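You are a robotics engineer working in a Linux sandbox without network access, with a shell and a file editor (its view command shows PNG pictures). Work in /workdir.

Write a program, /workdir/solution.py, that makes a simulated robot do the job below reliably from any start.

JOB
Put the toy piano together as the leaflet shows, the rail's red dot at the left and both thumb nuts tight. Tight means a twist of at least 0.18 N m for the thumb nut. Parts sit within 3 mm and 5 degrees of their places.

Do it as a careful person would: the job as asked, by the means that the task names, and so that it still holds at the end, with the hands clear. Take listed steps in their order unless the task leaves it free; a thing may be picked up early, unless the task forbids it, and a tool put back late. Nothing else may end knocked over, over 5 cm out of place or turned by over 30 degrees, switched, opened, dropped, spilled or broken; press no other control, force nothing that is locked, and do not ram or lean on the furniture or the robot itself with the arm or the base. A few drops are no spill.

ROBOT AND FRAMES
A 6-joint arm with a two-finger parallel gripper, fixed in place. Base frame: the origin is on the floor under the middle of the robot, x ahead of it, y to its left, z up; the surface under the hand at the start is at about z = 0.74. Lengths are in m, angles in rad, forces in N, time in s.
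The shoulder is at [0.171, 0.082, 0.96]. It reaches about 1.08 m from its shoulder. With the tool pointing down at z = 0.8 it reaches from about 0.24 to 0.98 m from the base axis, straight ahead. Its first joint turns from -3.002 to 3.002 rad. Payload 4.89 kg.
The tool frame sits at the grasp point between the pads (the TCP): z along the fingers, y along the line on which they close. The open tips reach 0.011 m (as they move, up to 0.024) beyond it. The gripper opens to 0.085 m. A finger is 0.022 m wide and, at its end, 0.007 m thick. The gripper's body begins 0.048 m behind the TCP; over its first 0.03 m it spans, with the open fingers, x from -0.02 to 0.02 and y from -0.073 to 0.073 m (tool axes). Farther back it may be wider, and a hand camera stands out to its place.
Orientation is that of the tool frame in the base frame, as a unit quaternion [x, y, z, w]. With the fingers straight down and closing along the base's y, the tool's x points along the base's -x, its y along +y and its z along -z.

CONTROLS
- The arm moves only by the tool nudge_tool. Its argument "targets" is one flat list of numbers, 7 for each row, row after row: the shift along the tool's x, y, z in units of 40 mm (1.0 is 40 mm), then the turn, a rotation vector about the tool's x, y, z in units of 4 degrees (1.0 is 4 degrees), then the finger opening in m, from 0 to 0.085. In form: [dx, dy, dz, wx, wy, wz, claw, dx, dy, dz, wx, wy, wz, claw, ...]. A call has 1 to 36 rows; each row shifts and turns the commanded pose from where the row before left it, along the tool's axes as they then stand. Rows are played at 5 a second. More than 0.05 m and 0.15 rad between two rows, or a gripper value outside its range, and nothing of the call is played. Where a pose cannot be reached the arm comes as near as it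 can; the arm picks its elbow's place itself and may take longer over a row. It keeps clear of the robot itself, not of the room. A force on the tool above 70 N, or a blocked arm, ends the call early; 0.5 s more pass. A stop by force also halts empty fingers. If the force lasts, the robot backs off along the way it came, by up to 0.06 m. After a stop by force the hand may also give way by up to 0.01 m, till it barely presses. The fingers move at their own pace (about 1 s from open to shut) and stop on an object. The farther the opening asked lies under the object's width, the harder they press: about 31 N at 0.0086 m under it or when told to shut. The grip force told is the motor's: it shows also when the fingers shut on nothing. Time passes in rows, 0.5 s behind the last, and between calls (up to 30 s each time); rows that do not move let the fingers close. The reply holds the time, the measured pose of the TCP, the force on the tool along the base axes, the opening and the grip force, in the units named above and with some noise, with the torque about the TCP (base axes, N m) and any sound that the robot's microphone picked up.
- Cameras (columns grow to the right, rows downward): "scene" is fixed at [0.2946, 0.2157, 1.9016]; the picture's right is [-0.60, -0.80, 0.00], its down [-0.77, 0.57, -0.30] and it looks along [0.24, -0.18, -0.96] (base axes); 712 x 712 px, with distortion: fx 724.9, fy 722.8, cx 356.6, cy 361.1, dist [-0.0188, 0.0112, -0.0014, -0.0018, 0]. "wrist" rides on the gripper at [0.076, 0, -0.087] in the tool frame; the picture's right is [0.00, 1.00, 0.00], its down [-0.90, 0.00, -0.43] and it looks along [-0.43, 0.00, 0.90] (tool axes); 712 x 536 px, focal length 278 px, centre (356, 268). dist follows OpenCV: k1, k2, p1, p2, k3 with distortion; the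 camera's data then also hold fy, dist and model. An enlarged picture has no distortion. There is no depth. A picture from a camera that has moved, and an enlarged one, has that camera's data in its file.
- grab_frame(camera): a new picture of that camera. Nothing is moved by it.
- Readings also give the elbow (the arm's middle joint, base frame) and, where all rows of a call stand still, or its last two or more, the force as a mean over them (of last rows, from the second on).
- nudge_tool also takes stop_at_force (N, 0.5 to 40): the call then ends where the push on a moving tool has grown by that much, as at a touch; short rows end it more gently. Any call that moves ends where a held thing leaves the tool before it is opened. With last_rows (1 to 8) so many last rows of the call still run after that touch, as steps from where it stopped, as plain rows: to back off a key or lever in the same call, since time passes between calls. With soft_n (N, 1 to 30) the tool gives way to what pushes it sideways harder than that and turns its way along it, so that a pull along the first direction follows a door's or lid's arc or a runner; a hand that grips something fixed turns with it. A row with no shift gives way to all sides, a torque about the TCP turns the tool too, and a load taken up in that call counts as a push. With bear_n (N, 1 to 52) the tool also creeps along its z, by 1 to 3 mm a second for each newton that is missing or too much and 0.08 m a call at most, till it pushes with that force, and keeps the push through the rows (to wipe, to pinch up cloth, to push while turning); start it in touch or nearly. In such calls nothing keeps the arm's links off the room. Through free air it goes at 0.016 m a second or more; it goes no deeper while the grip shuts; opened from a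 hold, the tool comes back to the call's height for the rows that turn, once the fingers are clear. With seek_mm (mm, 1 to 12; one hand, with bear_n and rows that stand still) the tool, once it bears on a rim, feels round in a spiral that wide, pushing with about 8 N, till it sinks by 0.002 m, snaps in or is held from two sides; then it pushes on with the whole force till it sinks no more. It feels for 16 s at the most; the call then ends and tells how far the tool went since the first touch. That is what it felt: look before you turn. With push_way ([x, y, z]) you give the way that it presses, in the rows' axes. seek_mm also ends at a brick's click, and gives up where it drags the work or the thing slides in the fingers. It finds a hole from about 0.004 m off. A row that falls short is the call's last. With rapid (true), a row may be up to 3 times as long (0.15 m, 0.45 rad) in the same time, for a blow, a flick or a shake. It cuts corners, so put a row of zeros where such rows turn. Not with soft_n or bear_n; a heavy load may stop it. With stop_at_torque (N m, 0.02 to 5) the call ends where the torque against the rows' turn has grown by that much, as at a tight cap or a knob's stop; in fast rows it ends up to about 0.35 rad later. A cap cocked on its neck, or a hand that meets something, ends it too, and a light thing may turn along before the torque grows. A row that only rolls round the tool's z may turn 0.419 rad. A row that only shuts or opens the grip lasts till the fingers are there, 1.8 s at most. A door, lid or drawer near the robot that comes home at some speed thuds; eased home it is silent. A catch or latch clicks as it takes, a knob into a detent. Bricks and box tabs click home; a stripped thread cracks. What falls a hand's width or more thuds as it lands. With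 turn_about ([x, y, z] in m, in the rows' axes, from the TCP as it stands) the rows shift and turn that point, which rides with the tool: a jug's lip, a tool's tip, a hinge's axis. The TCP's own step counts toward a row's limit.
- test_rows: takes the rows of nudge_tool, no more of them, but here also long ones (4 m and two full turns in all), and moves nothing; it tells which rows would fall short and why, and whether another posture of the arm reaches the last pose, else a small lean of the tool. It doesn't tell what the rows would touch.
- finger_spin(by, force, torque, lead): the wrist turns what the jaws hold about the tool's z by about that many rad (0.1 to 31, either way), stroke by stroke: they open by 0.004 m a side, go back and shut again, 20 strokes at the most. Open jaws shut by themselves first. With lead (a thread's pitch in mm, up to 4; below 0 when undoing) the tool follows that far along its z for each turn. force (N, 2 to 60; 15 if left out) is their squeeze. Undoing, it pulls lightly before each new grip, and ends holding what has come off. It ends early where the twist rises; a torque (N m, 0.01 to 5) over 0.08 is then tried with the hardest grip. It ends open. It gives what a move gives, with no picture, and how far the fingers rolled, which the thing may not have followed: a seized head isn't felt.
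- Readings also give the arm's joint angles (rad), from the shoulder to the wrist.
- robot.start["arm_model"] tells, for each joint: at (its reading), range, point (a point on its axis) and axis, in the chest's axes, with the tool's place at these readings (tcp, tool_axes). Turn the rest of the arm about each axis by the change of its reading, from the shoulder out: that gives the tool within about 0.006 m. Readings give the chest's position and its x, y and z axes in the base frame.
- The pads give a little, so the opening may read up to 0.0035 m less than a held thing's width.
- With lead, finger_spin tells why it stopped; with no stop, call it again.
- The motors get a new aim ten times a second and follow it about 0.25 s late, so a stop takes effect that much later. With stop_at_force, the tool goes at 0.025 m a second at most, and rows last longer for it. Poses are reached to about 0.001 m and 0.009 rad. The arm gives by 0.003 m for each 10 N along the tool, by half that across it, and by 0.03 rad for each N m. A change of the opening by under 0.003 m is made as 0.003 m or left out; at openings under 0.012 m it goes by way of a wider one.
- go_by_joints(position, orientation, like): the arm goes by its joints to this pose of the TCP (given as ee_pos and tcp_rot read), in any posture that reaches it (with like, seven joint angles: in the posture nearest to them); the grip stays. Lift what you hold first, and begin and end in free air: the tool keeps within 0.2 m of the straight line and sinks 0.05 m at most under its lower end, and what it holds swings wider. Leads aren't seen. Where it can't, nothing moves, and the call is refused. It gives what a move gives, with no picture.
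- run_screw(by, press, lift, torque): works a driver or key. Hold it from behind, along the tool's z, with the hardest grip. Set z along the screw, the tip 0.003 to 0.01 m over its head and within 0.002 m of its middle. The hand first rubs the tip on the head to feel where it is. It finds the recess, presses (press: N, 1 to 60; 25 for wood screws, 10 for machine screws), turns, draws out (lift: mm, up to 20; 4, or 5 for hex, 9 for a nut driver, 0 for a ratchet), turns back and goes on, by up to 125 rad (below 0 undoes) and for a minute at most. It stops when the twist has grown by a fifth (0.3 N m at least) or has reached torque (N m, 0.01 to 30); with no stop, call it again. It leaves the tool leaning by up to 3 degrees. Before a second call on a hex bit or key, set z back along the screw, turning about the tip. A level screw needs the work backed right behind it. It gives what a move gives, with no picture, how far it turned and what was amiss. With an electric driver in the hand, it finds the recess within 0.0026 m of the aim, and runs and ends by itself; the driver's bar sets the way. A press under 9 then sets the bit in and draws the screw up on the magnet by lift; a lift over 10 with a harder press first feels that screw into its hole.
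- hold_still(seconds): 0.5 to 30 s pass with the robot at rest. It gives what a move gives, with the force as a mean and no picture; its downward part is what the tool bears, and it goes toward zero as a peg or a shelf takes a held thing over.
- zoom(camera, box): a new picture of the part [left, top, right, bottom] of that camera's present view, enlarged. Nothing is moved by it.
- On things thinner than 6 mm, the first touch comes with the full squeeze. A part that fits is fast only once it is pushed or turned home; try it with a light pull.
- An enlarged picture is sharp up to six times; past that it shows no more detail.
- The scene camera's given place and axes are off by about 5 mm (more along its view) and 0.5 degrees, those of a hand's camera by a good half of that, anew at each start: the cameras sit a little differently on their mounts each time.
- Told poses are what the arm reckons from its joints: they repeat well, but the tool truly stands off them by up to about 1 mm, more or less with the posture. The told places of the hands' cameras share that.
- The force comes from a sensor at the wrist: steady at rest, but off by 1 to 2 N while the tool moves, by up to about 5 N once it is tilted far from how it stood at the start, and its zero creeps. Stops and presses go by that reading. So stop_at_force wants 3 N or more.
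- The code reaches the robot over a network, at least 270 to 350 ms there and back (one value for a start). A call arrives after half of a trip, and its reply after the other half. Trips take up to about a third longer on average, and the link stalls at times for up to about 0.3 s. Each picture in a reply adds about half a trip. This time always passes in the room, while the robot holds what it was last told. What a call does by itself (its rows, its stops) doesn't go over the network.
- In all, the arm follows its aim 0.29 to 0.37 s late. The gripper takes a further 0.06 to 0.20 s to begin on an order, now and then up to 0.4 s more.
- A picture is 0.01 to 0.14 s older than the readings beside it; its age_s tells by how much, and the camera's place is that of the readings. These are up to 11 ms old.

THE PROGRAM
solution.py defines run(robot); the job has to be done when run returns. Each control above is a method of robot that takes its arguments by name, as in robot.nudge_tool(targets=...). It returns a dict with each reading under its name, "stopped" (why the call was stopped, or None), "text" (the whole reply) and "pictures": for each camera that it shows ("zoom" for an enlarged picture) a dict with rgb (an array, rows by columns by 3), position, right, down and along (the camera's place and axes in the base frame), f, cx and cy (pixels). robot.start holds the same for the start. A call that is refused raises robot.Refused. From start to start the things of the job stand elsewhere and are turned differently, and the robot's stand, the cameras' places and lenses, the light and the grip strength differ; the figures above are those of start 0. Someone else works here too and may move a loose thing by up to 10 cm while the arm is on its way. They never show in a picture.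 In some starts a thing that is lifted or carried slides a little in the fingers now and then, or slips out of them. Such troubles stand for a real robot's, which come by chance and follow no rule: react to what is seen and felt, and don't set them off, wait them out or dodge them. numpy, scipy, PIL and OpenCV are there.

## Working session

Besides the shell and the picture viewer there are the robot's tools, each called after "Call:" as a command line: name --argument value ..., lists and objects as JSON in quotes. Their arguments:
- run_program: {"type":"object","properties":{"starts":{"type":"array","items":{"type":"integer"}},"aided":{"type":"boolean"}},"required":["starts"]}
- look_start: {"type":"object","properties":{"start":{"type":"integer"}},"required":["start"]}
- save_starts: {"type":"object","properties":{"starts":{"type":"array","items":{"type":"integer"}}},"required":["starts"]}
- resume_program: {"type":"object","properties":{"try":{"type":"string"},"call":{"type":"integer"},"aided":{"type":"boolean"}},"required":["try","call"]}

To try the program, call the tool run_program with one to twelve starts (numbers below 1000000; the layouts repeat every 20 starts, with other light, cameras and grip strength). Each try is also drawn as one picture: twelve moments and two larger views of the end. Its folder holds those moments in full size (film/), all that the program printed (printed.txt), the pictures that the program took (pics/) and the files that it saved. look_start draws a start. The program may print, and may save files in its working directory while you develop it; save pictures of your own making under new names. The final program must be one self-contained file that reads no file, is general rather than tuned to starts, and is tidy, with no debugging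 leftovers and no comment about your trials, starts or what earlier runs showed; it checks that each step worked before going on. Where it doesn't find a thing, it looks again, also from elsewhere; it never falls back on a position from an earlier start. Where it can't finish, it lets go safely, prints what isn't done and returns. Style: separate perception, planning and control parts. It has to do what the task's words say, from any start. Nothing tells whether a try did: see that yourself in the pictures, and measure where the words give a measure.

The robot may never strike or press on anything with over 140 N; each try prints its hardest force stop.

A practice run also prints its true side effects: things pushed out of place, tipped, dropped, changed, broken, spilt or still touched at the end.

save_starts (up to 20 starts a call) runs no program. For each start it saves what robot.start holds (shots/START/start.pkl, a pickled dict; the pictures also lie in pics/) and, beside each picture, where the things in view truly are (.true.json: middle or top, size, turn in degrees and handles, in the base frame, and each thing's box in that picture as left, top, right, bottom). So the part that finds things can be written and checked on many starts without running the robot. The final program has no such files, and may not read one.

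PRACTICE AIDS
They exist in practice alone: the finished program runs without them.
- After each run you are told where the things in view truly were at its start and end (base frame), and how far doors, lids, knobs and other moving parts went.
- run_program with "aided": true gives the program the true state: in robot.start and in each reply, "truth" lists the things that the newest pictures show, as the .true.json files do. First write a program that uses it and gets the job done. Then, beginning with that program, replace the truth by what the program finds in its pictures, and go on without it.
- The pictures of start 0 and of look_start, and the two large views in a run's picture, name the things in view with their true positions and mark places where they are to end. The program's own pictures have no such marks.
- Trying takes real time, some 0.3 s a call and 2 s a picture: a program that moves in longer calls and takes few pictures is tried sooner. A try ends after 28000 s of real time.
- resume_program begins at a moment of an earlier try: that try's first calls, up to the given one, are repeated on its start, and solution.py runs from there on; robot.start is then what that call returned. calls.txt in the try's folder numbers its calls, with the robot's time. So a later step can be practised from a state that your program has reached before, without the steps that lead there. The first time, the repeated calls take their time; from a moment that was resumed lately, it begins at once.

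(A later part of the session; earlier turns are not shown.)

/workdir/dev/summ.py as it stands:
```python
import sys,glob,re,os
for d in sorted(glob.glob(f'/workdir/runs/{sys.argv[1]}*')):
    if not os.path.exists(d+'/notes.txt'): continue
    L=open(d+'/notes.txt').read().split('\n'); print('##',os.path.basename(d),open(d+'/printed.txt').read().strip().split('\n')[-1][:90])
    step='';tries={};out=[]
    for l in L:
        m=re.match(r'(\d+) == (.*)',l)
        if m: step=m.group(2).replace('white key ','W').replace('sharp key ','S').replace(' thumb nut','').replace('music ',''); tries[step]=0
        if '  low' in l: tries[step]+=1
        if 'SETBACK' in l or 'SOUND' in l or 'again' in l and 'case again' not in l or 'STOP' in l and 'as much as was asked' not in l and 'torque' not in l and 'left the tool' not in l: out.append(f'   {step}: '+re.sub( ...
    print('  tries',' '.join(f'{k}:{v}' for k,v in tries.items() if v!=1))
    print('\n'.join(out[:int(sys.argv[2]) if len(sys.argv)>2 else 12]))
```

Call:
run_program --starts '[400,401,402,403,404,405,406,407,408,409]'

```text
start 400: the program crashed; ended at 772 s after 358 calls; force stops 0; side effects: none; picture: runs/028_start400/film.png
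truly, at the start (base frame, m): toy piano case middle [0.629, 0.025, 0.819], turned -90.0 degrees; right-notched piano key middle [0.565, -0.194, 0.757], turned -88.0 degrees; twin-notched piano key middle [0.563, 0.19, 0.757], turned -92.0 degrees; left-notched piano key middle [0.562, 0.348, 0.757], turned -88.0 degrees; right-notched piano key middle [0.563, 0.243, 0.757], turned -92.0 degrees; twin-notched piano key middle [0.566, -0.3, 0.757], turned -88.0 degrees; twin-notched piano key middle [0.562, 0.296, 0.757], turned -92.0 degrees; left-notched piano key middle [0.565, -0.141, 0.757], turned -88.0 degrees; plain piano key middle [0.565, -0.246, 0.757], turned -92.0 degrees; sharp piano key middle [0.395, 0.413, 0.754], turned 124.0 degrees; sharp piano key middle [0.588, 0.41, 0.763], turned 94.0 degrees; sharp piano key middle [0.562, 0.471, 0.763], turned -89.0 degrees; sharp piano key middle [0.389, -0.266, 0.754], turned -145.0 degrees; sharp piano key middle [0.531, -0.4, 0.763], turned -77.0 degrees; key rail middle [0.689, -0.303, 0.756], turned -84.0 degrees; music rest middle [0.678, 0.265, 0.787], turned -90.0 degrees
truly, at the end (base frame, m): toy piano case middle [0.629, 0.025, 0.819], turned -90.0 degrees; right-notched piano key middle [0.594, 0.037, 0.773], turned -90.0 degrees; twin-notched piano key middle [0.593, 0.084, 0.773], turned -90.0 degrees; left-notched piano key middle [0.594, -0.034, 0.773], turned -90.0 degrees; right-notched piano key middle [0.594, 0.107, 0.773], turned -90.0 degrees; twin-notched piano key middle [0.594, -0.01, 0.773], turned -90.0 degrees; twin-notched piano key middle [0.594, 0.013, 0.773], turned -90.0 degrees; left-notched piano key middle [0.593, 0.06, 0.773], turned -90.0 degrees; plain piano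 key middle [0.594, -0.058, 0.773], turned -90.0 degrees; sharp piano key middle [0.616, -0.022, 0.779], turned -90.0 degrees; sharp piano key middle [0.616, 0.096, 0.779], turned -90.0 degrees; sharp piano key middle [0.615, 0.072, 0.779], turned -90.0 degrees; sharp piano key middle [0.616, 0.025, 0.779], turned -90.0 degrees; sharp piano key middle [0.616, 0.001, 0.779], turned -90.0 degrees; key rail middle [0.689, -0.305, 0.756], turned -84.0 degrees; music rest middle [0.678, 0.265, 0.787], turned -90.0 degrees
Setback with the twin-notched key: the twin-notched key has been moved
Setback with the rail: the part slipped out of the fingers
Traceback (most recent call last):
  File "solution.py", line 2407, in run
    _run(Counting(robot))
    ~~~~^^^^^^^^^^^^^^^^^
  File "solution.py", line 2351, in run
    if not job.carry_out(kind, place):
           ~~~~~~~~~~~~~^^^^^^^^^^^^^
  File "solution.py", line 2331, in carry_out
    self.fit_part(kind, place)
    ~~~~~~~~~~~~~^^^^^^^^^^^^^
  File "solution.py", line 2292, in fit_part
    fitter.fetch(bench.seat(kind, raised(place, 12 * (kind == "thumb nut"))))
    ~~~~~~~~~~~~^^^^^^^^^^^^^^^^^^^^^^^^^^^^^^^^^^^^^^^^^^^^^^^^^^^^^^^^^^^^^
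  File "solution.py", line 2075, in fetch
    if not self.carrier.try_to_go(plan.tool @ shift(z=-Planner.STAND_OFF), plan.opening):
           ~~~~~~~~~~~~~~~~~~~~~~^^^^^^^^^^^^^^^^^^^^^^^^^^^^^^^^^^^^^^^^^^^^^^^^^^^^^^^
  File "solution.py", line 1884, in try_to_go
    rooms = [self.gauge()] + [self.gauge(claw)] * (claw is not None and abs(claw - arm.opening) > 2)
                             ~~~~~~~~~~~~~~~~~~~^~~~~~~~~~~~~~~~~~~~~~~~~~~~~~~~~~~~~~~~~~~~~~~~~~~~
TypeError: can't multiply sequence by non-int of type 'numpy.bool'

start 401: the program crashed; ended at 1271 s after 671 calls; force stops 0; side effects: none; picture: runs/028_start401/film.png
truly, at the start (base frame, m): toy piano case middle [0.498, -0.526, 0.819], turned -135.0 degrees; right-notched piano key middle [0.299, -0.618, 0.757], turned 63.0 degrees; twin-notched piano key middle [0.569, -0.363, 0.757], turned -137.0 degrees; left-notched piano key middle [0.681, -0.251, 0.757], turned -133.0 degrees; right-notched piano key middle [0.607, -0.325, 0.757], turned -137.0 degrees; twin-notched piano key middle [0.113, -0.564, 0.748], turned -62.0 degrees; twin-notched piano key middle [0.644, -0.288, 0.757], turned -137.0 degrees; left-notched piano key middle [0.344, -0.585, 0.757], turned 45.0 degrees; plain piano key middle [0.261, -0.671, 0.757], turned -137.0 degrees; sharp piano key middle [0.758, -0.199, 0.763], turned -125.0 degrees; sharp piano key middle [0.584, -0.164, 0.754], turned -18.0 degrees; sharp piano key middle [0.659, -0.08, 0.754], turned 148.0 degrees; sharp piano key middle [0.237, -0.734, 0.763], turned -13.0 degrees; sharp piano key middle [0.169, -0.815, 0.763], turned 49.0 degrees; key rail middle [0.333, -0.756, 0.756], turned -135.0 degrees; music rest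 middle [0.703, -0.391, 0.787], turned -135.0 degrees
truly, at the end (base frame, m): toy piano case middle [0.498, -0.525, 0.819], turned -135.0 degrees; right-notched piano key middle [0.482, -0.492, 0.773], turned -135.0 degrees; twin-notched piano key middle [0.515, -0.459, 0.773], turned -135.0 degrees; left-notched piano key middle [0.431, -0.542, 0.773], turned -135.0 degrees; right-notched piano key middle [0.532, -0.443, 0.773], turned -135.0 degrees; twin-notched piano key middle [0.448, -0.525, 0.773], turned -135.0 degrees; twin-notched piano key middle [0.466, -0.509, 0.773], turned -135.0 degrees; left-notched piano key middle [0.498, -0.476, 0.773], turned -135.0 degrees; plain piano key middle [0.415, -0.558, 0.773], turned -135.0 degrees; sharp piano key middle [0.523, -0.483, 0.779], turned -135.0 degrees; sharp piano key middle [0.539, -0.467, 0.779], turned -135.0 degrees; sharp piano key middle [0.455, -0.549, 0.779], turned -135.0 degrees; sharp piano key middle [0.489, -0.517, 0.779], turned -135.0 degrees; sharp piano key middle [0.473, -0.533, 0.779], turned -135.0 degrees; key rail middle [0.333, -0.756, 0.756], turned -135.0 degrees; music rest middle [0.703, -0.391, 0.787], turned -135.0 degrees
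Setback with the twin-notched key: the part slipped out of the fingers
Setback with the left-notched key: the part slipped out of the fingers
Setback with the sharp key: the part slipped out of the fingers
Setback with the sharp key: the part slipped out of the fingers
Traceback (most recent call last):
  File "solution.py", line 2407, in run
    _run(Counting(robot))
    ~~~~^^^^^^^^^^^^^^^^^
  File "solution.py", line 2351, in run
    if not job.carry_out(kind, place):
           ~~~~~~~~~~~~~^^^^^^^^^^^^^
  File "solution.py", line 2331, in carry_out
    self.fit_part(kind, place)
    ~~~~~~~~~~~~~^^^^^^^^^^^^^
  File "solution.py", line 2292, in fit_part
    fitter.fetch(bench.seat(kind, raised(place, 12 * (kind == "thumb nut"))))
    ~~~~~~~~~~~~^^^^^^^^^^^^^^^^^^^^^^^^^^^^^^^^^^^^^^^^^^^^^^^^^^^^^^^^^^^^^
  File "solution.py", line 2075, in fetch
    if not self.carrier.try_to_go(plan.tool @ shift(z=-Planner.STAND_OFF), plan.opening):
           ~~~~~~~~~~~~~~~~~~~~~~^^^^^^^^^^^^^^^^^^^^^^^^^^^^^^^^^^^^^^^^^^^^^^^^^^^^^^^
  File "solution.py", line 1884, in try_to_go
    rooms = [self.gauge()] + [self.gauge(claw)] * (claw is not None and abs(claw - arm.opening) > 2)
                             ~~~~~~~~~~~~~~~~~~~^~~~~~~~~~~~~~~~~~~~~~~~~~~~~~~~~~~~~~~~~~~~~~~~~~~~
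TypeError: can't multiply sequence by non-int of type 'numpy.bool'

start 402: the program crashed; ended at 626 s after 355 calls; force stops 0; side effects: none; picture: runs/028_start402/film.png
truly, at the start (base frame, m): toy piano case middle [0.463, -0.491, 0.819], turned -135.0 degrees; right-notched piano key middle [0.262, -0.599, 0.757], turned -133.0 degrees; twin-notched piano key middle [0.534, -0.328, 0.757], turned -137.0 degrees; left-notched piano key middle [0.645, -0.216, 0.757], turned -133.0 degrees; right-notched piano key middle [0.571, -0.29, 0.757], turned -137.0 degrees; twin-notched piano key middle [0.174, -0.713, 0.757], turned -60.0 degrees; twin-notched piano key middle [0.609, -0.253, 0.757], turned -137.0 degrees; left-notched piano key middle [0.3, -0.562, 0.757], turned -133.0 degrees; plain piano key middle [0.226, -0.636, 0.757], turned -137.0 degrees; sharp piano key middle [0.651, -0.148, 0.763], turned 41.0 degrees; sharp piano key middle [0.75, -0.191, 0.763], turned -61.0 degrees; sharp piano key middle [0.548, -0.112, 0.754], turned 175.0 degrees; sharp piano key middle [0.099, -0.571, 0.754], turned 157.0 degrees; sharp piano key middle [0.102, -0.683, 0.763], turned 177.0 degrees; key rail middle [0.297, -0.721, 0.756], turned -135.0 degrees; music rest middle [0.668, -0.356, 0.787], turned -135.0 degrees
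truly, at the end (base frame, m): toy piano case middle [0.463, -0.491, 0.819], turned -135.0 degrees; right-notched piano key middle [0.446, -0.457, 0.773], turned -135.0 degrees; twin-notched piano key middle [0.48, -0.424, 0.773], turned -135.0 degrees; left-notched piano key middle [0.396, -0.507, 0.773], turned -135.0 degrees; right-notched piano key middle [0.496, -0.407, 0.773], turned -135.0 degrees; twin-notched piano key middle [0.413, -0.491, 0.773], turned -135.0 degrees; twin-notched piano key middle [0.43, -0.474, 0.773], turned -135.0 degrees; left-notched piano key middle [0.463, -0.44, 0.773], turned -135.0 degrees; plain piano key middle [0.38, -0.524, 0.773], turned -135.0 degrees; sharp piano key middle [0.503, -0.431, 0.779], turned -135.0 degrees; sharp piano key middle [0.421, -0.514, 0.779], turned -135.0 degrees; sharp piano key middle [0.487, -0.448, 0.779], turned -135.0 degrees; sharp piano key middle [0.454, -0.482, 0.779], turned -135.0 degrees; sharp piano key middle [0.437, -0.498, 0.779], turned -135.0 degrees; key rail middle [0.297, -0.721, 0.756], turned -135.0 degrees; music rest middle [0.668, -0.356, 0.787], turned -135.0 degrees
Traceback (most recent call last):
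  File "solution.py", line 2407, in run
    _run(Counting(robot))
    ~~~~^^^^^^^^^^^^^^^^^
  File "solution.py", line 2351, in run
    if not job.carry_out(kind, place):
           ~~~~~~~~~~~~~^^^^^^^^^^^^^
  File "solution.py", line 2331, in carry_out
    self.fit_part(kind, place)
    ~~~~~~~~~~~~~^^^^^^^^^^^^^
  File "solution.py", line 2292, in fit_part
    fitter.fetch(bench.seat(kind, raised(place, 12 * (kind == "thumb nut"))))
    ~~~~~~~~~~~~^^^^^^^^^^^^^^^^^^^^^^^^^^^^^^^^^^^^^^^^^^^^^^^^^^^^^^^^^^^^^
  File "solution.py", line 2075, in fetch
    if not self.carrier.try_to_go(plan.tool @ shift(z=-Planner.STAND_OFF), plan.opening):
           ~~~~~~~~~~~~~~~~~~~~~~^^^^^^^^^^^^^^^^^^^^^^^^^^^^^^^^^^^^^^^^^^^^^^^^^^^^^^^
  File "solution.py", line 1884, in try_to_go
    rooms = [self.gauge()] + [self.gauge(claw)] * (claw is not None and abs(claw - arm.opening) > 2)
                             ~~~~~~~~~~~~~~~~~~~^~~~~~~~~~~~~~~~~~~~~~~~~~~~~~~~~~~~~~~~~~~~~~~~~~~~
TypeError: can't multiply sequence by non-int of type 'numpy.bool'

start 403: the program crashed; ended at 982 s after 494 calls; force stops 0; side effects: none; picture: runs/028_start403/film.png
truly, at the start (base frame, m): toy piano case middle [0.624, 0.08, 0.819], turned -90.0 degrees; right-notched piano key middle [0.559, -0.138, 0.757], turned -88.0 degrees; twin-notched piano key middle [0.496, 0.238, 0.758], turned -85.0 degrees; left-notched piano key middle [0.559, 0.404, 0.757], turned -88.0 degrees; right-notched piano key middle [0.559, 0.299, 0.757], turned -92.0 degrees; twin-notched piano key middle [0.559, -0.244, 0.757], turned -88.0 degrees; twin-notched piano key middle [0.559, 0.352, 0.757], turned -92.0 degrees; left-notched piano key middle [0.559, -0.085, 0.757],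 turned -88.0 degrees; plain piano key middle [0.487, -0.342, 0.757], turned -97.0 degrees; sharp piano key middle [0.415, 0.507, 0.754], turned -161.0 degrees; sharp piano key middle [0.642, 0.539, 0.763], turned 44.0 degrees; sharp piano key middle [0.597, 0.469, 0.763], turned 117.0 degrees; sharp piano key middle [0.376, -0.197, 0.754], turned -175.0 degrees; sharp piano key middle [0.582, -0.362, 0.763], turned 164.0 degrees; key rail middle [0.67, -0.2, 0.756], turned -90.0 degrees; music rest middle [0.674, 0.32, 0.787], turned -90.0 degrees
truly, at the end (base frame, m): toy piano case middle [0.624, 0.08, 0.819], turned -90.0 degrees; right-notched piano key middle [0.589, 0.092, 0.773], turned -90.0 degrees; twin-notched piano key middle [0.589, 0.139, 0.773], turned -90.0 degrees; left-notched piano key middle [0.589, 0.021, 0.773], turned -90.0 degrees; right-notched piano key middle [0.589, 0.162, 0.773], turned -90.0 degrees; twin-notched piano key middle [0.589, 0.045, 0.773], turned -90.0 degrees; twin-notched piano key middle [0.589, 0.068, 0.773], turned -90.0 degrees; left-notched piano key middle [0.589, 0.115, 0.773], turned -90.0 degrees; plain piano key middle [0.589, -0.002, 0.773], turned -90.0 degrees; sharp piano key middle [0.611, 0.057, 0.779], turned -90.0 degrees; sharp piano key middle [0.611, 0.15, 0.779], turned -90.0 degrees; sharp piano key middle [0.611, 0.033, 0.779], turned -90.0 degrees; sharp piano key middle [0.611, 0.127, 0.779], turned -90.0 degrees; sharp piano key middle [0.611, 0.08, 0.779], turned -90.0 degrees; key rail middle [0.637, 0.08, 0.79], turned -90.0 degrees; music rest middle [0.674, 0.32, 0.787], turned -90.0 degrees
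Setback with the sharp key: the part slipped out of the fingers
Setback with the thumb nut: the part slipped out of the fingers
Traceback (most recent call last):
  File "solution.py", line 2407, in run
    _run(Counting(robot))
    ~~~~^^^^^^^^^^^^^^^^^
  File "solution.py", line 2351, in run
    if not job.carry_out(kind, place):
           ~~~~~~~~~~~~~^^^^^^^^^^^^^
  File "solution.py", line 2331, in carry_out
    self.fit_part(kind, place)
    ~~~~~~~~~~~~~^^^^^^^^^^^^^
  File "solution.py", line 2292, in fit_part
    fitter.fetch(bench.seat(kind, raised(place, 12 * (kind == "thumb nut"))))
    ~~~~~~~~~~~~^^^^^^^^^^^^^^^^^^^^^^^^^^^^^^^^^^^^^^^^^^^^^^^^^^^^^^^^^^^^^
  File "solution.py", line 2075, in fetch
    if not self.carrier.try_to_go(plan.tool @ shift(z=-Planner.STAND_OFF), plan.opening):
           ~~~~~~~~~~~~~~~~~~~~~~^^^^^^^^^^^^^^^^^^^^^^^^^^^^^^^^^^^^^^^^^^^^^^^^^^^^^^^
  File "solution.py", line 1884, in try_to_go
    rooms = [self.gauge()] + [self.gauge(claw)] * (claw is not None and abs(claw - arm.opening) > 2)
                             ~~~~~~~~~~~~~~~~~~~^~~~~~~~~~~~~~~~~~~~~~~~~~~~~~~~~~~~~~~~~~~~~~~~~~~~
TypeError: can't multiply sequence by non-int of type 'numpy.bool'

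start 404: the program crashed; ended at 577 s after 299 calls; force stops 0; side effects: none; picture: runs/028_start404/film.png
truly, at the start (base frame, m): toy piano case middle [0.533, -0.491, 0.819], turned -135.0 degrees; right-notched piano key middle [0.333, -0.599, 0.757], turned -133.0 degrees; twin-notched piano key middle [0.604, -0.327, 0.757], turned -137.0 degrees; left-notched piano key middle [0.555, -0.157, 0.748], turned 104.0 degrees; right-notched piano key middle [0.642, -0.29, 0.757], turned -137.0 degrees; twin-notched piano key middle [0.258, -0.674, 0.757], turned -133.0 degrees; twin-notched piano key middle [0.679, -0.252, 0.757], turned -137.0 degrees; left-notched piano key middle [0.37, -0.562, 0.757], turned -133.0 degrees; plain piano key middle [0.296, -0.636, 0.757], turned -137.0 degrees; sharp piano key middle [0.853, -0.189, 0.763], turned 173.0 degrees; sharp piano key middle [0.775, -0.157, 0.763], turned -136.0 degrees; sharp piano key middle [0.643, -0.089, 0.754], turned -63.0 degrees; sharp piano key middle [0.177, -0.548, 0.754], turned 107.0 degrees; sharp piano key middle [0.142, -0.685, 0.762], turned 38.0 degrees; key rail middle [0.355, -0.737, 0.756], turned 34.0 degrees; music rest middle [0.738, -0.356, 0.787], turned -135.0 degrees
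truly, at the end (base frame, m): toy piano case middle [0.533, -0.49, 0.819], turned -135.0 degrees; right-notched piano key middle [0.517, -0.457, 0.773], turned -135.0 degrees; twin-notched piano key middle [0.55, -0.424, 0.773], turned -135.0 degrees; left-notched piano key middle [0.467, -0.508, 0.773], turned -135.0 degrees; right-notched piano key middle [0.567, -0.408, 0.773], turned -135.0 degrees; twin-notched piano key middle [0.484, -0.49, 0.773], turned -135.0 degrees; twin-notched piano key middle [0.5, -0.474, 0.773], turned -135.0 degrees; left-notched piano key middle [0.533, -0.441, 0.773], turned -135.0 degrees; plain piano key middle [0.451, -0.524, 0.773], turned -135.0 degrees; sharp piano key middle [0.491, -0.514, 0.779], turned -135.0 degrees; sharp piano key middle [0.574, -0.432, 0.779], turned -135.0 degrees; sharp piano key middle [0.558, -0.449, 0.779], turned -135.0 degrees; sharp piano key middle [0.525, -0.481, 0.779], turned -136.0 degrees; sharp piano key middle [0.508, -0.498, 0.779], turned -135.0 degrees; key rail middle [0.355, -0.737, 0.756], turned 34.0 degrees; music rest middle [0.738, -0.356, 0.787], turned -135.0 degrees
Traceback (most recent call last):
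  File "solution.py", line 2407, in run
    _run(Counting(robot))
    ~~~~^^^^^^^^^^^^^^^^^
  File "solution.py", line 2351, in run
    if not job.carry_out(kind, place):
           ~~~~~~~~~~~~~^^^^^^^^^^^^^
  File "solution.py", line 2331, in carry_out
    self.fit_part(kind, place)
    ~~~~~~~~~~~~~^^^^^^^^^^^^^
  File "solution.py", line 2292, in fit_part
    fitter.fetch(bench.seat(kind, raised(place, 12 * (kind == "thumb nut"))))
    ~~~~~~~~~~~~^^^^^^^^^^^^^^^^^^^^^^^^^^^^^^^^^^^^^^^^^^^^^^^^^^^^^^^^^^^^^
  File "solution.py", line 2075, in fetch
    if not self.carrier.try_to_go(plan.tool @ shift(z=-Planner.STAND_OFF), plan.opening):
           ~~~~~~~~~~~~~~~~~~~~~~^^^^^^^^^^^^^^^^^^^^^^^^^^^^^^^^^^^^^^^^^^^^^^^^^^^^^^^
  File "solution.py", line 1884, in try_to_go
    rooms = [self.gauge()] + [self.gauge(claw)] * (claw is not None and abs(claw - arm.opening) > 2)
                             ~~~~~~~~~~~~~~~~~~~^~~~~~~~~~~~~~~~~~~~~~~~~~~~~~~~~~~~~~~~~~~~~~~~~~~~
TypeError: can't multiply sequence by non-int of type 'numpy.bool'

start 405: the program crashed; ended at 232 s after 120 calls; force stops 0; side effects: none; picture: runs/028_start405/film.png
truly, at the start (base frame, m): toy piano case middle [0.629, 0.08, 0.819], turned -90.0 degrees; right-notched piano key middle [0.534, -0.144, 0.757], turned -102.0 degrees; twin-notched piano key middle [0.563, 0.245, 0.757], turned -92.0 degrees; left-notched piano key middle [0.537, 0.39, 0.757], turned -90.0 degrees; right-notched piano key middle [0.562, 0.298, 0.757], turned -92.0 degrees; twin-notched piano key middle [0.566, -0.245, 0.757], turned -88.0 degrees; twin-notched piano key middle [0.562, 0.351, 0.757], turned -92.0 degrees; left-notched piano key middle [0.565, -0.086, 0.757],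 turned -88.0 degrees; plain piano key middle [0.545, -0.368, 0.757], turned 0.0 degrees; sharp piano key middle [0.448, 0.477, 0.754], turned -83.0 degrees; sharp piano key middle [0.616, 0.467, 0.763], turned -1.0 degrees; sharp piano key middle [0.547, 0.498, 0.763], turned -20.0 degrees; sharp piano key middle [0.399, -0.269, 0.754], turned 151.0 degrees; sharp piano key middle [0.601, -0.358, 0.763], turned 157.0 degrees; key rail middle [0.705, -0.233, 0.756], turned -74.0 degrees; music rest middle [0.677, 0.32, 0.787], turned -90.0 degrees
truly, at the end (base frame, m): toy piano case middle [0.629, 0.08, 0.819], turned -90.0 degrees; right-notched piano key middle [0.594, 0.092, 0.773], turned -90.0 degrees; twin-notched piano key middle [0.593, 0.139, 0.773], turned -90.0 degrees; left-notched piano key middle [0.537, 0.39, 0.757], turned -90.0 degrees; right-notched piano key middle [0.593, 0.162, 0.773], turned -90.0 degrees; twin-notched piano key middle [0.594, 0.068, 0.773], turned -90.0 degrees; twin-notched piano key middle [0.562, 0.351, 0.757], turned -92.0 degrees; left-notched piano key middle [0.593, 0.115, 0.773], turned -90.0 degrees; sharp piano key middle [0.448, 0.477, 0.754], turned -83.0 degrees; sharp piano key middle [0.616, 0.467, 0.763], turned -1.0 degrees; sharp piano key middle [0.547, 0.498, 0.763], turned -20.0 degrees; sharp piano key middle [0.399, -0.269, 0.754], turned 151.0 degrees; key rail middle [0.705, -0.233, 0.756], turned -74.0 degrees; music rest middle [0.677, 0.32, 0.787], turned -90.0 degrees; thumb nut middle [0.712, 0.345, 0.756], turned 169.0 degrees; thumb nut middle [0.705, 0.489, 0.756], turned 9.0 degrees
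Traceback (most recent call last):
  File "solution.py", line 2407, in run
    _run(Counting(robot))
    ~~~~^^^^^^^^^^^^^^^^^
  File "solution.py", line 2351, in run
    if not job.carry_out(kind, place):
           ~~~~~~~~~~~~~^^^^^^^^^^^^^
  File "solution.py", line 2331, in carry_out
    self.fit_part(kind, place)
    ~~~~~~~~~~~~~^^^^^^^^^^^^^
  File "solution.py", line 2292, in fit_part
    fitter.fetch(bench.seat(kind, raised(place, 12 * (kind == "thumb nut"))))
    ~~~~~~~~~~~~^^^^^^^^^^^^^^^^^^^^^^^^^^^^^^^^^^^^^^^^^^^^^^^^^^^^^^^^^^^^^
  File "solution.py", line 2075, in fetch
    if not self.carrier.try_to_go(plan.tool @ shift(z=-Planner.STAND_OFF), plan.opening):
           ~~~~~~~~~~~~~~~~~~~~~~^^^^^^^^^^^^^^^^^^^^^^^^^^^^^^^^^^^^^^^^^^^^^^^^^^^^^^^
  File "solution.py", line 1884, in try_to_go
    rooms = [self.gauge()] + [self.gauge(claw)] * (claw is not None and abs(claw - arm.opening) > 2)
                             ~~~~~~~~~~~~~~~~~~~^~~~~~~~~~~~~~~~~~~~~~~~~~~~~~~~~~~~~~~~~~~~~~~~~~~~
TypeError: can't multiply sequence by non-int of type 'numpy.bool'

start 406: the program crashed; ended at 586 s after 313 calls; force stops 0; side effects: none; picture: runs/028_start406/film.png
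truly, at the start (base frame, m): toy piano case middle [0.427, -0.526, 0.819], turned -135.0 degrees; right-notched piano key middle [0.227, -0.635, 0.757], turned -133.0 degrees; twin-notched piano key middle [0.498, -0.363, 0.757], turned -137.0 degrees; left-notched piano key middle [0.61, -0.251, 0.757], turned -133.0 degrees; right-notched piano key middle [0.536, -0.325, 0.757], turned -137.0 degrees; twin-notched piano key middle [0.152, -0.71, 0.757], turned -133.0 degrees; twin-notched piano key middle [0.573, -0.288, 0.757], turned -137.0 degrees; left-notched piano key middle [0.264, -0.597, 0.757], turned -133.0 degrees; plain piano key middle [0.029, -0.757, 0.757], turned 46.0 degrees; sharp piano key middle [0.642, -0.22, 0.763], turned -134.0 degrees; sharp piano key middle [0.495, -0.151, 0.754], turned -167.0 degrees; sharp piano key middle [0.712, -0.223, 0.763], turned 11.0 degrees; sharp piano key middle [0.008, -0.595, 0.754], turned 3.0 degrees; sharp piano key middle [0.125, -0.606, 0.759], turned 37.0 degrees; key rail middle [0.262, -0.756, 0.756], turned -135.0 degrees; music rest middle [0.632, -0.391, 0.787], turned -135.0 degrees
truly, at the end (base frame, m): toy piano case middle [0.427, -0.526, 0.819], turned -135.0 degrees; right-notched piano key middle [0.411, -0.493, 0.773], turned -135.0 degrees; twin-notched piano key middle [0.444, -0.46, 0.773], turned -135.0 degrees; left-notched piano key middle [0.361, -0.543, 0.773], turned -135.0 degrees; right-notched piano key middle [0.46, -0.443, 0.773], turned -134.0 degrees; twin-notched piano key middle [0.378, -0.526, 0.773], turned -135.0 degrees; twin-notched piano key middle [0.394, -0.509, 0.773], turned -135.0 degrees; left-notched piano key middle [0.428, -0.476, 0.773],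 turned -135.0 degrees; plain piano key middle [0.345, -0.559, 0.773], turned -135.0 degrees; sharp piano key middle [0.469, -0.467, 0.779], turned -135.0 degrees; sharp piano key middle [0.452, -0.483, 0.779], turned -135.0 degrees; sharp piano key middle [0.385, -0.55, 0.779], turned -135.0 degrees; sharp piano key middle [0.402, -0.534, 0.779], turned -135.0 degrees; sharp piano key middle [0.418, -0.516, 0.779], turned -135.0 degrees; key rail middle [0.262, -0.756, 0.756], turned -135.0 degrees; music rest middle [0.632, -0.391, 0.787], turned -135.0 degrees
Traceback (most recent call last):
  File "solution.py", line 2407, in run
    _run(Counting(robot))
    ~~~~^^^^^^^^^^^^^^^^^
  File "solution.py", line 2351, in run
    if not job.carry_out(kind, place):
           ~~~~~~~~~~~~~^^^^^^^^^^^^^
  File "solution.py", line 2331, in carry_out
    self.fit_part(kind, place)
    ~~~~~~~~~~~~~^^^^^^^^^^^^^
  File "solution.py", line 2292, in fit_part
    fitter.fetch(bench.seat(kind, raised(place, 12 * (kind == "thumb nut"))))
    ~~~~~~~~~~~~^^^^^^^^^^^^^^^^^^^^^^^^^^^^^^^^^^^^^^^^^^^^^^^^^^^^^^^^^^^^^
  File "solution.py", line 2075, in fetch
    if not self.carrier.try_to_go(plan.tool @ shift(z=-Planner.STAND_OFF), plan.opening):
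           ~~~~~~~~~~~~~~~~~~~~~~^^^^^^^^^^^^^^^^^^^^^^^^^^^^^^^^^^^^^^^^^^^^^^^^^^^^^^^
  File "solution.py", line 1884, in try_to_go
    rooms = [self.gauge()] + [self.gauge(claw)] * (claw is not None and abs(claw - arm.opening) > 2)
                             ~~~~~~~~~~~~~~~~~~~^~~~~~~~~~~~~~~~~~~~~~~~~~~~~~~~~~~~~~~~~~~~~~~~~~~~
TypeError: can't multiply sequence by non-int of type 'numpy.bool'

start 407: the program crashed; ended at 659 s after 316 calls; force stops 0; side effects: none; picture: runs/028_start407/film.png
truly, at the start (base frame, m): toy piano case middle [0.604, -0.491, 0.819], turned -135.0 degrees; right-notched piano key middle [0.369, -0.543, 0.757], turned 51.0 degrees; twin-notched piano key middle [0.675, -0.328, 0.757], turned -137.0 degrees; left-notched piano key middle [0.787, -0.216, 0.757], turned -133.0 degrees; right-notched piano key middle [0.712, -0.29, 0.757], turned -137.0 degrees; twin-notched piano key middle [0.328, -0.674, 0.757], turned -133.0 degrees; twin-notched piano key middle [0.688, -0.194, 0.755], turned -126.0 degrees; left-notched piano key middle [0.292, -0.797, 0.757], turned 116.0 degrees; plain piano key middle [0.367, -0.636, 0.757], turned -137.0 degrees; sharp piano key middle [0.818, -0.185, 0.763], turned -134.0 degrees; sharp piano key middle [0.786, -0.101, 0.745], turned -56.0 degrees; sharp piano key middle [0.917, -0.183, 0.763], turned 121.0 degrees; sharp piano key middle [0.252, -0.524, 0.754], turned -28.0 degrees; sharp piano key middle [0.216, -0.698, 0.763], turned -15.0 degrees; key rail middle [0.45, -0.75, 0.756], turned -141.0 degrees; music rest middle [0.809, -0.356, 0.787], turned -135.0 degrees
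truly, at the end (base frame, m): toy piano case middle [0.604, -0.491, 0.819], turned -135.0 degrees; right-notched piano key middle [0.587, -0.457, 0.773], turned -135.0 degrees; twin-notched piano key middle [0.621, -0.424, 0.773], turned -135.0 degrees; left-notched piano key middle [0.604, -0.441, 0.773], turned -135.0 degrees; right-notched piano key middle [0.637, -0.408, 0.773], turned -135.0 degrees; twin-notched piano key middle [0.554, -0.49, 0.773], turned -135.0 degrees; twin-notched piano key middle [0.571, -0.474, 0.773], turned -135.0 degrees; left-notched piano key middle [0.537, -0.507, 0.773], turned -135.0 degrees; plain piano key middle [0.521, -0.524, 0.773], turned -135.0 degrees; sharp piano key middle [0.645, -0.432, 0.779], turned -135.0 degrees; sharp piano key middle [0.562, -0.515, 0.779], turned -135.0 degrees; sharp piano key middle [0.578, -0.498, 0.779], turned -135.0 degrees; sharp piano key middle [0.628, -0.448, 0.779], turned -135.0 degrees; sharp piano key middle [0.595, -0.482, 0.779], turned -135.0 degrees; key rail middle [0.45, -0.749, 0.756], turned -141.0 degrees; music rest middle [0.809, -0.356, 0.787], turned -135.0 degrees
Traceback (most recent call last):
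  File "solution.py", line 2407, in run
    _run(Counting(robot))
    ~~~~^^^^^^^^^^^^^^^^^
  File "solution.py", line 2351, in run
    if not job.carry_out(kind, place):
           ~~~~~~~~~~~~~^^^^^^^^^^^^^
  File "solution.py", line 2331, in carry_out
    self.fit_part(kind, place)
    ~~~~~~~~~~~~~^^^^^^^^^^^^^
  File "solution.py", line 2292, in fit_part
    fitter.fetch(bench.seat(kind, raised(place, 12 * (kind == "thumb nut"))))
    ~~~~~~~~~~~~^^^^^^^^^^^^^^^^^^^^^^^^^^^^^^^^^^^^^^^^^^^^^^^^^^^^^^^^^^^^^
  File "solution.py", line 2075, in fetch
    if not self.carrier.try_to_go(plan.tool @ shift(z=-Planner.STAND_OFF), plan.opening):
           ~~~~~~~~~~~~~~~~~~~~~~^^^^^^^^^^^^^^^^^^^^^^^^^^^^^^^^^^^^^^^^^^^^^^^^^^^^^^^
  File "solution.py", line 1884, in try_to_go
    rooms = [self.gauge()] + [self.gauge(claw)] * (claw is not None and abs(claw - arm.opening) > 2)
                             ~~~~~~~~~~~~~~~~~~~^~~~~~~~~~~~~~~~~~~~~~~~~~~~~~~~~~~~~~~~~~~~~~~~~~~~
TypeError: can't multiply sequence by non-int of type 'numpy.bool'

start 408: the program crashed; ended at 152 s after 56 calls; force stops 0; side effects: none; picture: runs/028_start408/film.png
truly, at the start (base frame, m): toy piano case middle [0.463, -0.561, 0.819], turned -135.0 degrees; right-notched piano key middle [0.332, -0.466, 0.75], turned 40.0 degrees; twin-notched piano key middle [0.52, -0.406, 0.757], turned -138.0 degrees; left-notched piano key middle [0.643, -0.283, 0.757], turned 36.0 degrees; right-notched piano key middle [0.655, -0.4, 0.757], turned 134.0 degrees; twin-notched piano key middle [0.187, -0.745, 0.757], turned -133.0 degrees; twin-notched piano key middle [0.609, -0.323, 0.757], turned -137.0 degrees; left-notched piano key middle [0.3, -0.628, 0.757],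 turned 37.0 degrees; plain piano key middle [0.226, -0.707, 0.757], turned -137.0 degrees; sharp piano key middle [0.729, -0.317, 0.763], turned -49.0 degrees; sharp piano key middle [0.704, -0.228, 0.763], turned -136.0 degrees; sharp piano key middle [0.781, -0.2, 0.745], turned 68.0 degrees; sharp piano key middle [0.158, -0.832, 0.763], turned 170.0 degrees; sharp piano key middle [0.068, -0.758, 0.762], turned 28.0 degrees; key rail middle [0.26, -0.866, 0.756], turned -127.0 degrees; music rest middle [0.668, -0.427, 0.787], turned -135.0 degrees
truly, at the end (base frame, m): toy piano case middle [0.463, -0.561, 0.819], turned -135.0 degrees; right-notched piano key middle [0.332, -0.466, 0.75], turned 40.0 degrees; twin-notched piano key middle [0.52, -0.406, 0.757], turned -138.0 degrees; right-notched piano key middle [0.655, -0.4, 0.757], turned 134.0 degrees; twin-notched piano key middle [0.187, -0.745, 0.757], turned -133.0 degrees; twin-notched piano key middle [0.609, -0.323, 0.757], turned -137.0 degrees; left-notched piano key middle [0.3, -0.628, 0.757], turned 37.0 degrees; plain piano key middle [0.226, -0.707, 0.757], turned -137.0 degrees; sharp piano key middle [0.704, -0.228, 0.763], turned -136.0 degrees; sharp piano key middle [0.781, -0.2, 0.745], turned 68.0 degrees; sharp piano key middle [0.158, -0.832, 0.763], turned 170.0 degrees; sharp piano key middle [0.068, -0.758, 0.762], turned 28.0 degrees; key rail middle [0.26, -0.866, 0.756], turned -127.0 degrees; music rest middle [0.668, -0.427, 0.787], turned -135.0 degrees; thumb nut middle [0.83, -0.305, 0.756], turned 57.0 degrees; teal painting shirt middle [0.75, -0.001, 0.772], its own corners (two of the hem, then the upper outer ends) [[0.679, 0.049, 0.742], [0.747, 0.008, 0.741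], [0.714, -0.104, 0.741], [0.762, 0.092, 0.741]], the middle of its top edge [0.794, -0.084, 0.742], 20% lying open
Traceback (most recent call last):
  File "solution.py", line 2407, in run
    _run(Counting(robot))
    ~~~~^^^^^^^^^^^^^^^^^
  File "solution.py", line 2351, in run
    if not job.carry_out(kind, place):
           ~~~~~~~~~~~~~^^^^^^^^^^^^^
  File "solution.py", line 2331, in carry_out
    self.fit_part(kind, place)
    ~~~~~~~~~~~~~^^^^^^^^^^^^^
  File "solution.py", line 2292, in fit_part
    fitter.fetch(bench.seat(kind, raised(place, 12 * (kind == "thumb nut"))))
    ~~~~~~~~~~~~^^^^^^^^^^^^^^^^^^^^^^^^^^^^^^^^^^^^^^^^^^^^^^^^^^^^^^^^^^^^^
  File "solution.py", line 2075, in fetch
    if not self.carrier.try_to_go(plan.tool @ shift(z=-Planner.STAND_OFF), plan.opening):
           ~~~~~~~~~~~~~~~~~~~~~~^^^^^^^^^^^^^^^^^^^^^^^^^^^^^^^^^^^^^^^^^^^^^^^^^^^^^^^
  File "solution.py", line 1884, in try_to_go
    rooms = [self.gauge()] + [self.gauge(claw)] * (claw is not None and abs(claw - arm.opening) > 2)
                             ~~~~~~~~~~~~~~~~~~~^~~~~~~~~~~~~~~~~~~~~~~~~~~~~~~~~~~~~~~~~~~~~~~~~~~~
TypeError: can't multiply sequence by non-int of type 'numpy.bool'

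start 409: the program crashed; ended at 591 s after 313 calls; force stops 0; side effects: none; picture: runs/028_start409/film.png
truly, at the start (base frame, m): toy piano case middle [0.498, -0.526, 0.819], turned -135.0 degrees; right-notched piano key middle [0.297, -0.635, 0.757], turned -133.0 degrees; twin-notched piano key middle [0.569, -0.363, 0.757], turned -137.0 degrees; left-notched piano key middle [0.681, -0.251, 0.757], turned -133.0 degrees; right-notched piano key middle [0.606, -0.326, 0.757], turned -137.0 degrees; twin-notched piano key middle [0.167, -0.826, 0.757], turned -132.0 degrees; twin-notched piano key middle [0.655, -0.295, 0.757], turned -138.0 degrees; left-notched piano key middle [0.301, -0.56, 0.757], turned -145.0 degrees; plain piano key middle [0.261, -0.671, 0.757], turned -137.0 degrees; sharp piano key middle [0.688, -0.207, 0.763], turned -141.0 degrees; sharp piano key middle [0.549, -0.198, 0.754], turned -84.0 degrees; sharp piano key middle [0.767, -0.165, 0.763], turned -134.0 degrees; sharp piano key middle [0.247, -0.735, 0.763], turned 43.0 degrees; sharp piano key middle [0.116, -0.582, 0.754], turned -38.0 degrees; key rail middle [0.332, -0.757, 0.756], turned -135.0 degrees; music rest middle [0.703, -0.392, 0.787], turned -135.0 degrees
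truly, at the end (base frame, m): toy piano case middle [0.498, -0.526, 0.819], turned -135.0 degrees; right-notched piano key middle [0.481, -0.493, 0.773], turned -135.0 degrees; twin-notched piano key middle [0.515, -0.46, 0.773], turned -135.0 degrees; left-notched piano key middle [0.431, -0.543, 0.773], turned -135.0 degrees; right-notched piano key middle [0.531, -0.443, 0.773], turned -135.0 degrees; twin-notched piano key middle [0.448, -0.526, 0.773], turned -135.0 degrees; twin-notched piano key middle [0.464, -0.51, 0.773], turned -135.0 degrees; left-notched piano key middle [0.498, -0.476, 0.773], turned -135.0 degrees; plain piano key middle [0.415, -0.559, 0.773], turned -135.0 degrees; sharp piano key middle [0.522, -0.484, 0.779], turned -135.0 degrees; sharp piano key middle [0.538, -0.467, 0.779], turned -135.0 degrees; sharp piano key middle [0.456, -0.55, 0.779], turned -135.0 degrees; sharp piano key middle [0.489, -0.517, 0.779], turned -135.0 degrees; sharp piano key middle [0.472, -0.534, 0.779], turned -135.0 degrees; key rail middle [0.332, -0.757, 0.756], turned -135.0 degrees; music rest middle [0.703, -0.392, 0.787], turned -135.0 degrees
Setback with the plain key: the plain key isn't where it was
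Traceback (most recent call last):
  File "solution.py", line 2407, in run
    _run(Counting(robot))
    ~~~~^^^^^^^^^^^^^^^^^
  File "solution.py", line 2351, in run
    if not job.carry_out(kind, place):
           ~~~~~~~~~~~~~^^^^^^^^^^^^^
  File "solution.py", line 2331, in carry_out
    self.fit_part(kind, place)
    ~~~~~~~~~~~~~^^^^^^^^^^^^^
  File "solution.py", line 2292, in fit_part
    fitter.fetch(bench.seat(kind, raised(place, 12 * (kind == "thumb nut"))))
    ~~~~~~~~~~~~^^^^^^^^^^^^^^^^^^^^^^^^^^^^^^^^^^^^^^^^^^^^^^^^^^^^^^^^^^^^^
  File "solution.py", line 2075, in fetch
    if not self.carrier.try_to_go(plan.tool @ shift(z=-Planner.STAND_OFF), plan.opening):
           ~~~~~~~~~~~~~~~~~~~~~~^^^^^^^^^^^^^^^^^^^^^^^^^^^^^^^^^^^^^^^^^^^^^^^^^^^^^^^
  File "solution.py", line 1884, in try_to_go
    rooms = [self.gauge()] + [self.gauge(claw)] * (claw is not None and abs(claw - arm.opening) > 2)
                             ~~~~~~~~~~~~~~~~~~~^~~~~~~~~~~~~~~~~~~~~~~~~~~~~~~~~~~~~~~~~~~~~~~~~~~~
TypeError: can't multiply sequence by non-int of type 'numpy.bool'
```

```bash
cd /workdir/dev; grep -n "\] \* \|s \* (" src/*.py | cut -c1-190; python3 summ.py 028 | cut -c1-150; which pyflakes flake8 pylint; python3 -c "import pyflakes" 
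```

```text
src/b_models.py:142:    return Shape(finger + [corners * (1, -1, 1) for corners in finger] + body + camera * with_camera, spacing=4.0)
src/c1_fitting.py:73:        facing, crease = np.einsum("nij,nj->ni", normals, -sight), (normals[:, 0] * normals[:, 1]).sum(axis=1)
src/c1_fitting.py:103:        line = self.points[:, None] + offsets[:, None] * self.across[:, None]
src/c1_fitting.py:122:        return self.strength[np.arange(len(self.points)), np.clip(column, 0, 2 * self.STEPS)] * inside * self.weights
src/c2_finding.py:29:            total = total + weight[..., None] * look(view.colours(points, blur))
src/c2_finding.py:220:             for angle in np.arange(-12, 12.1, 1.5) for tilt in angle * long_axis(body)[[1, 0]][None] * (1, -1)]
src/c2_finding.py:383:        return cv2.split(chart.paint(views, floor + height, others, look)[0] * free[..., None])
src/c2_finding.py:422:    local = carry(inverse(body.pose), points * (1, 1, 0) + body.middle * Z)
src/c3_strays.py:50:        return votes * (objections <= len(views) // 4), depths
src/c3_strays.py:58:        match = np.maximum(0, (self.edges.flat[cells] * (ways[..., 0] - 1j * ways[..., 1]) ** 2).real) ** 2
src/c3_strays.py:108:        lengthwise = np.eye(3)[(best.shape.high - best.shape.low).argmax()] * best.shape.radius
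src/c3_strays.py:113:    return [best] * int(best.worth > 0.58)
src/d1_routes.py:24:        turns = Rotation.from_rotvec(self.axes * (joints - self.rest)[:, None]).as_matrix()
src/d2_grips.py:88:        return self.solids(without) + fixed + [self.mat] * bool(self.mat)
src/d2_grips.py:261:        for grip, roll in itertools.product(self.final_grips * (part.kind == seat.kind), rolls):
src/d2_grips.py:272:            eye, outward = carry(tool @ shift(z=-self.STAND_OFF), CAMERA_MOUNT[:3, 3]), unit(tool[:3, 3] * (1, 1, 0))
src/e_control.py:45:        claws = [self.claw] * len(poses) if claws is None else claws
src/e_control.py:80:            claws += [self.claw if claw is None or leg is legs[0] else claw] * (len(rows) - len(claws))
src/e_control.py:84:            rows, claws = rows + [start] * waits, claws + [claw] * waits
src/f_job.py:23:        rooms = [self.gauge()] + [self.gauge(claw)] * (claw is not None and abs(claw - arm.opening) > 2)
src/f_job.py:159:                others = bench.solids(without=[bench.stand] * ("music rest" in family.kinds))
src/f_job.py:332:        self.bench.loose += [seen] * bool(seen)
src/f_job.py:439:            bench.loose += [found] * bool(found)
## 028_start400 TypeError: can't multiply sequence by non-int of type 'numpy.bool'
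  tries W8:2 rail:0
   W2: 90 SETBACK the twin-notched key has been moved
   S2: 285 check again 0.66 [-1.4 -0.8 0.3 0.8 3.7 0.0]
   rail: 341 SETBACK the part slipped out of the fingers
## 028_start401 TypeError: can't multiply sequence by non-int of type 'numpy.bool'
  tries W4:3 S1:7 S2:7 S3:2 S4:7 S5:2 rail:0
   W5: 276 SETBACK the part slipped out of the fingers
   W7: 343 SETBACK the part slipped out of the fingers
   S3: 525 SETBACK the part slipped out of the fingers
   S3: 550 SETBACK the part slipped out of the fingers
## 028_start402 TypeError: can't multiply sequence by non-int of type 'numpy.bool'
  tries S3:2 S5:12 rail:0
   S1: 212 check again 0.64 [0.4 -0.6 -0.0 0.8 -0.6 -0.1]
   S3: 265 check again 0.68 [0.2 0.1 0.1 0.7 1.0 0.1]
## 028_start403 TypeError: can't multiply sequence by non-int of type 'numpy.bool'
  tries S2:2 S5:10 right:0
   S4: 253 SETBACK the part slipped out of the fingers
   left: 419 SETBACK the part slipped out of the fingers
## 028_start404 TypeError: can't multiply sequence by non-int of type 'numpy.bool'
  tries S1:3 rail:0

## 028_start405 TypeError: can't multiply sequence by non-int of type 'numpy.bool'
  tries W6:0

## 028_start406 TypeError: can't multiply sequence by non-int of type 'numpy.bool'
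  tries W2:2 S4:2 S5:6 rail:0

## 028_start407 TypeError: can't multiply sequence by non-int of type 'numpy.bool'
  tries W5:3 S2:3 rail:0
   S5: 316 check again 0.66 [-0.5 0.1 -0.5 0.9 0.5 0.0]
## 028_start408 TypeError: can't multiply sequence by non-int of type 'numpy.bool'
  tries W1:0

## 028_start409 TypeError: can't multiply sequence by non-int of type 'numpy.bool'
  tries S3:5 S4:2 rail:0
   W8: 159 SETBACK the plain key isn't where it waswhich: no pyflakes in (/usr/local/sbin:/usr/local/bin:/usr/sbin:/usr/bin:/sbin:/bin)
which: no flake8 in (/usr/local/sbin:/usr/local/bin:/usr/sbin:/usr/bin:/sbin:/bin)
which: no pylint in (/usr/local/sbin:/usr/local/bin:/usr/sbin:/usr/bin:/sbin:/bin)
Traceback (most recent call last):
  File "<string>", line 1, in <module>
    import pyflakes
ModuleNotFoundError: No module named 'pyflakes'
```

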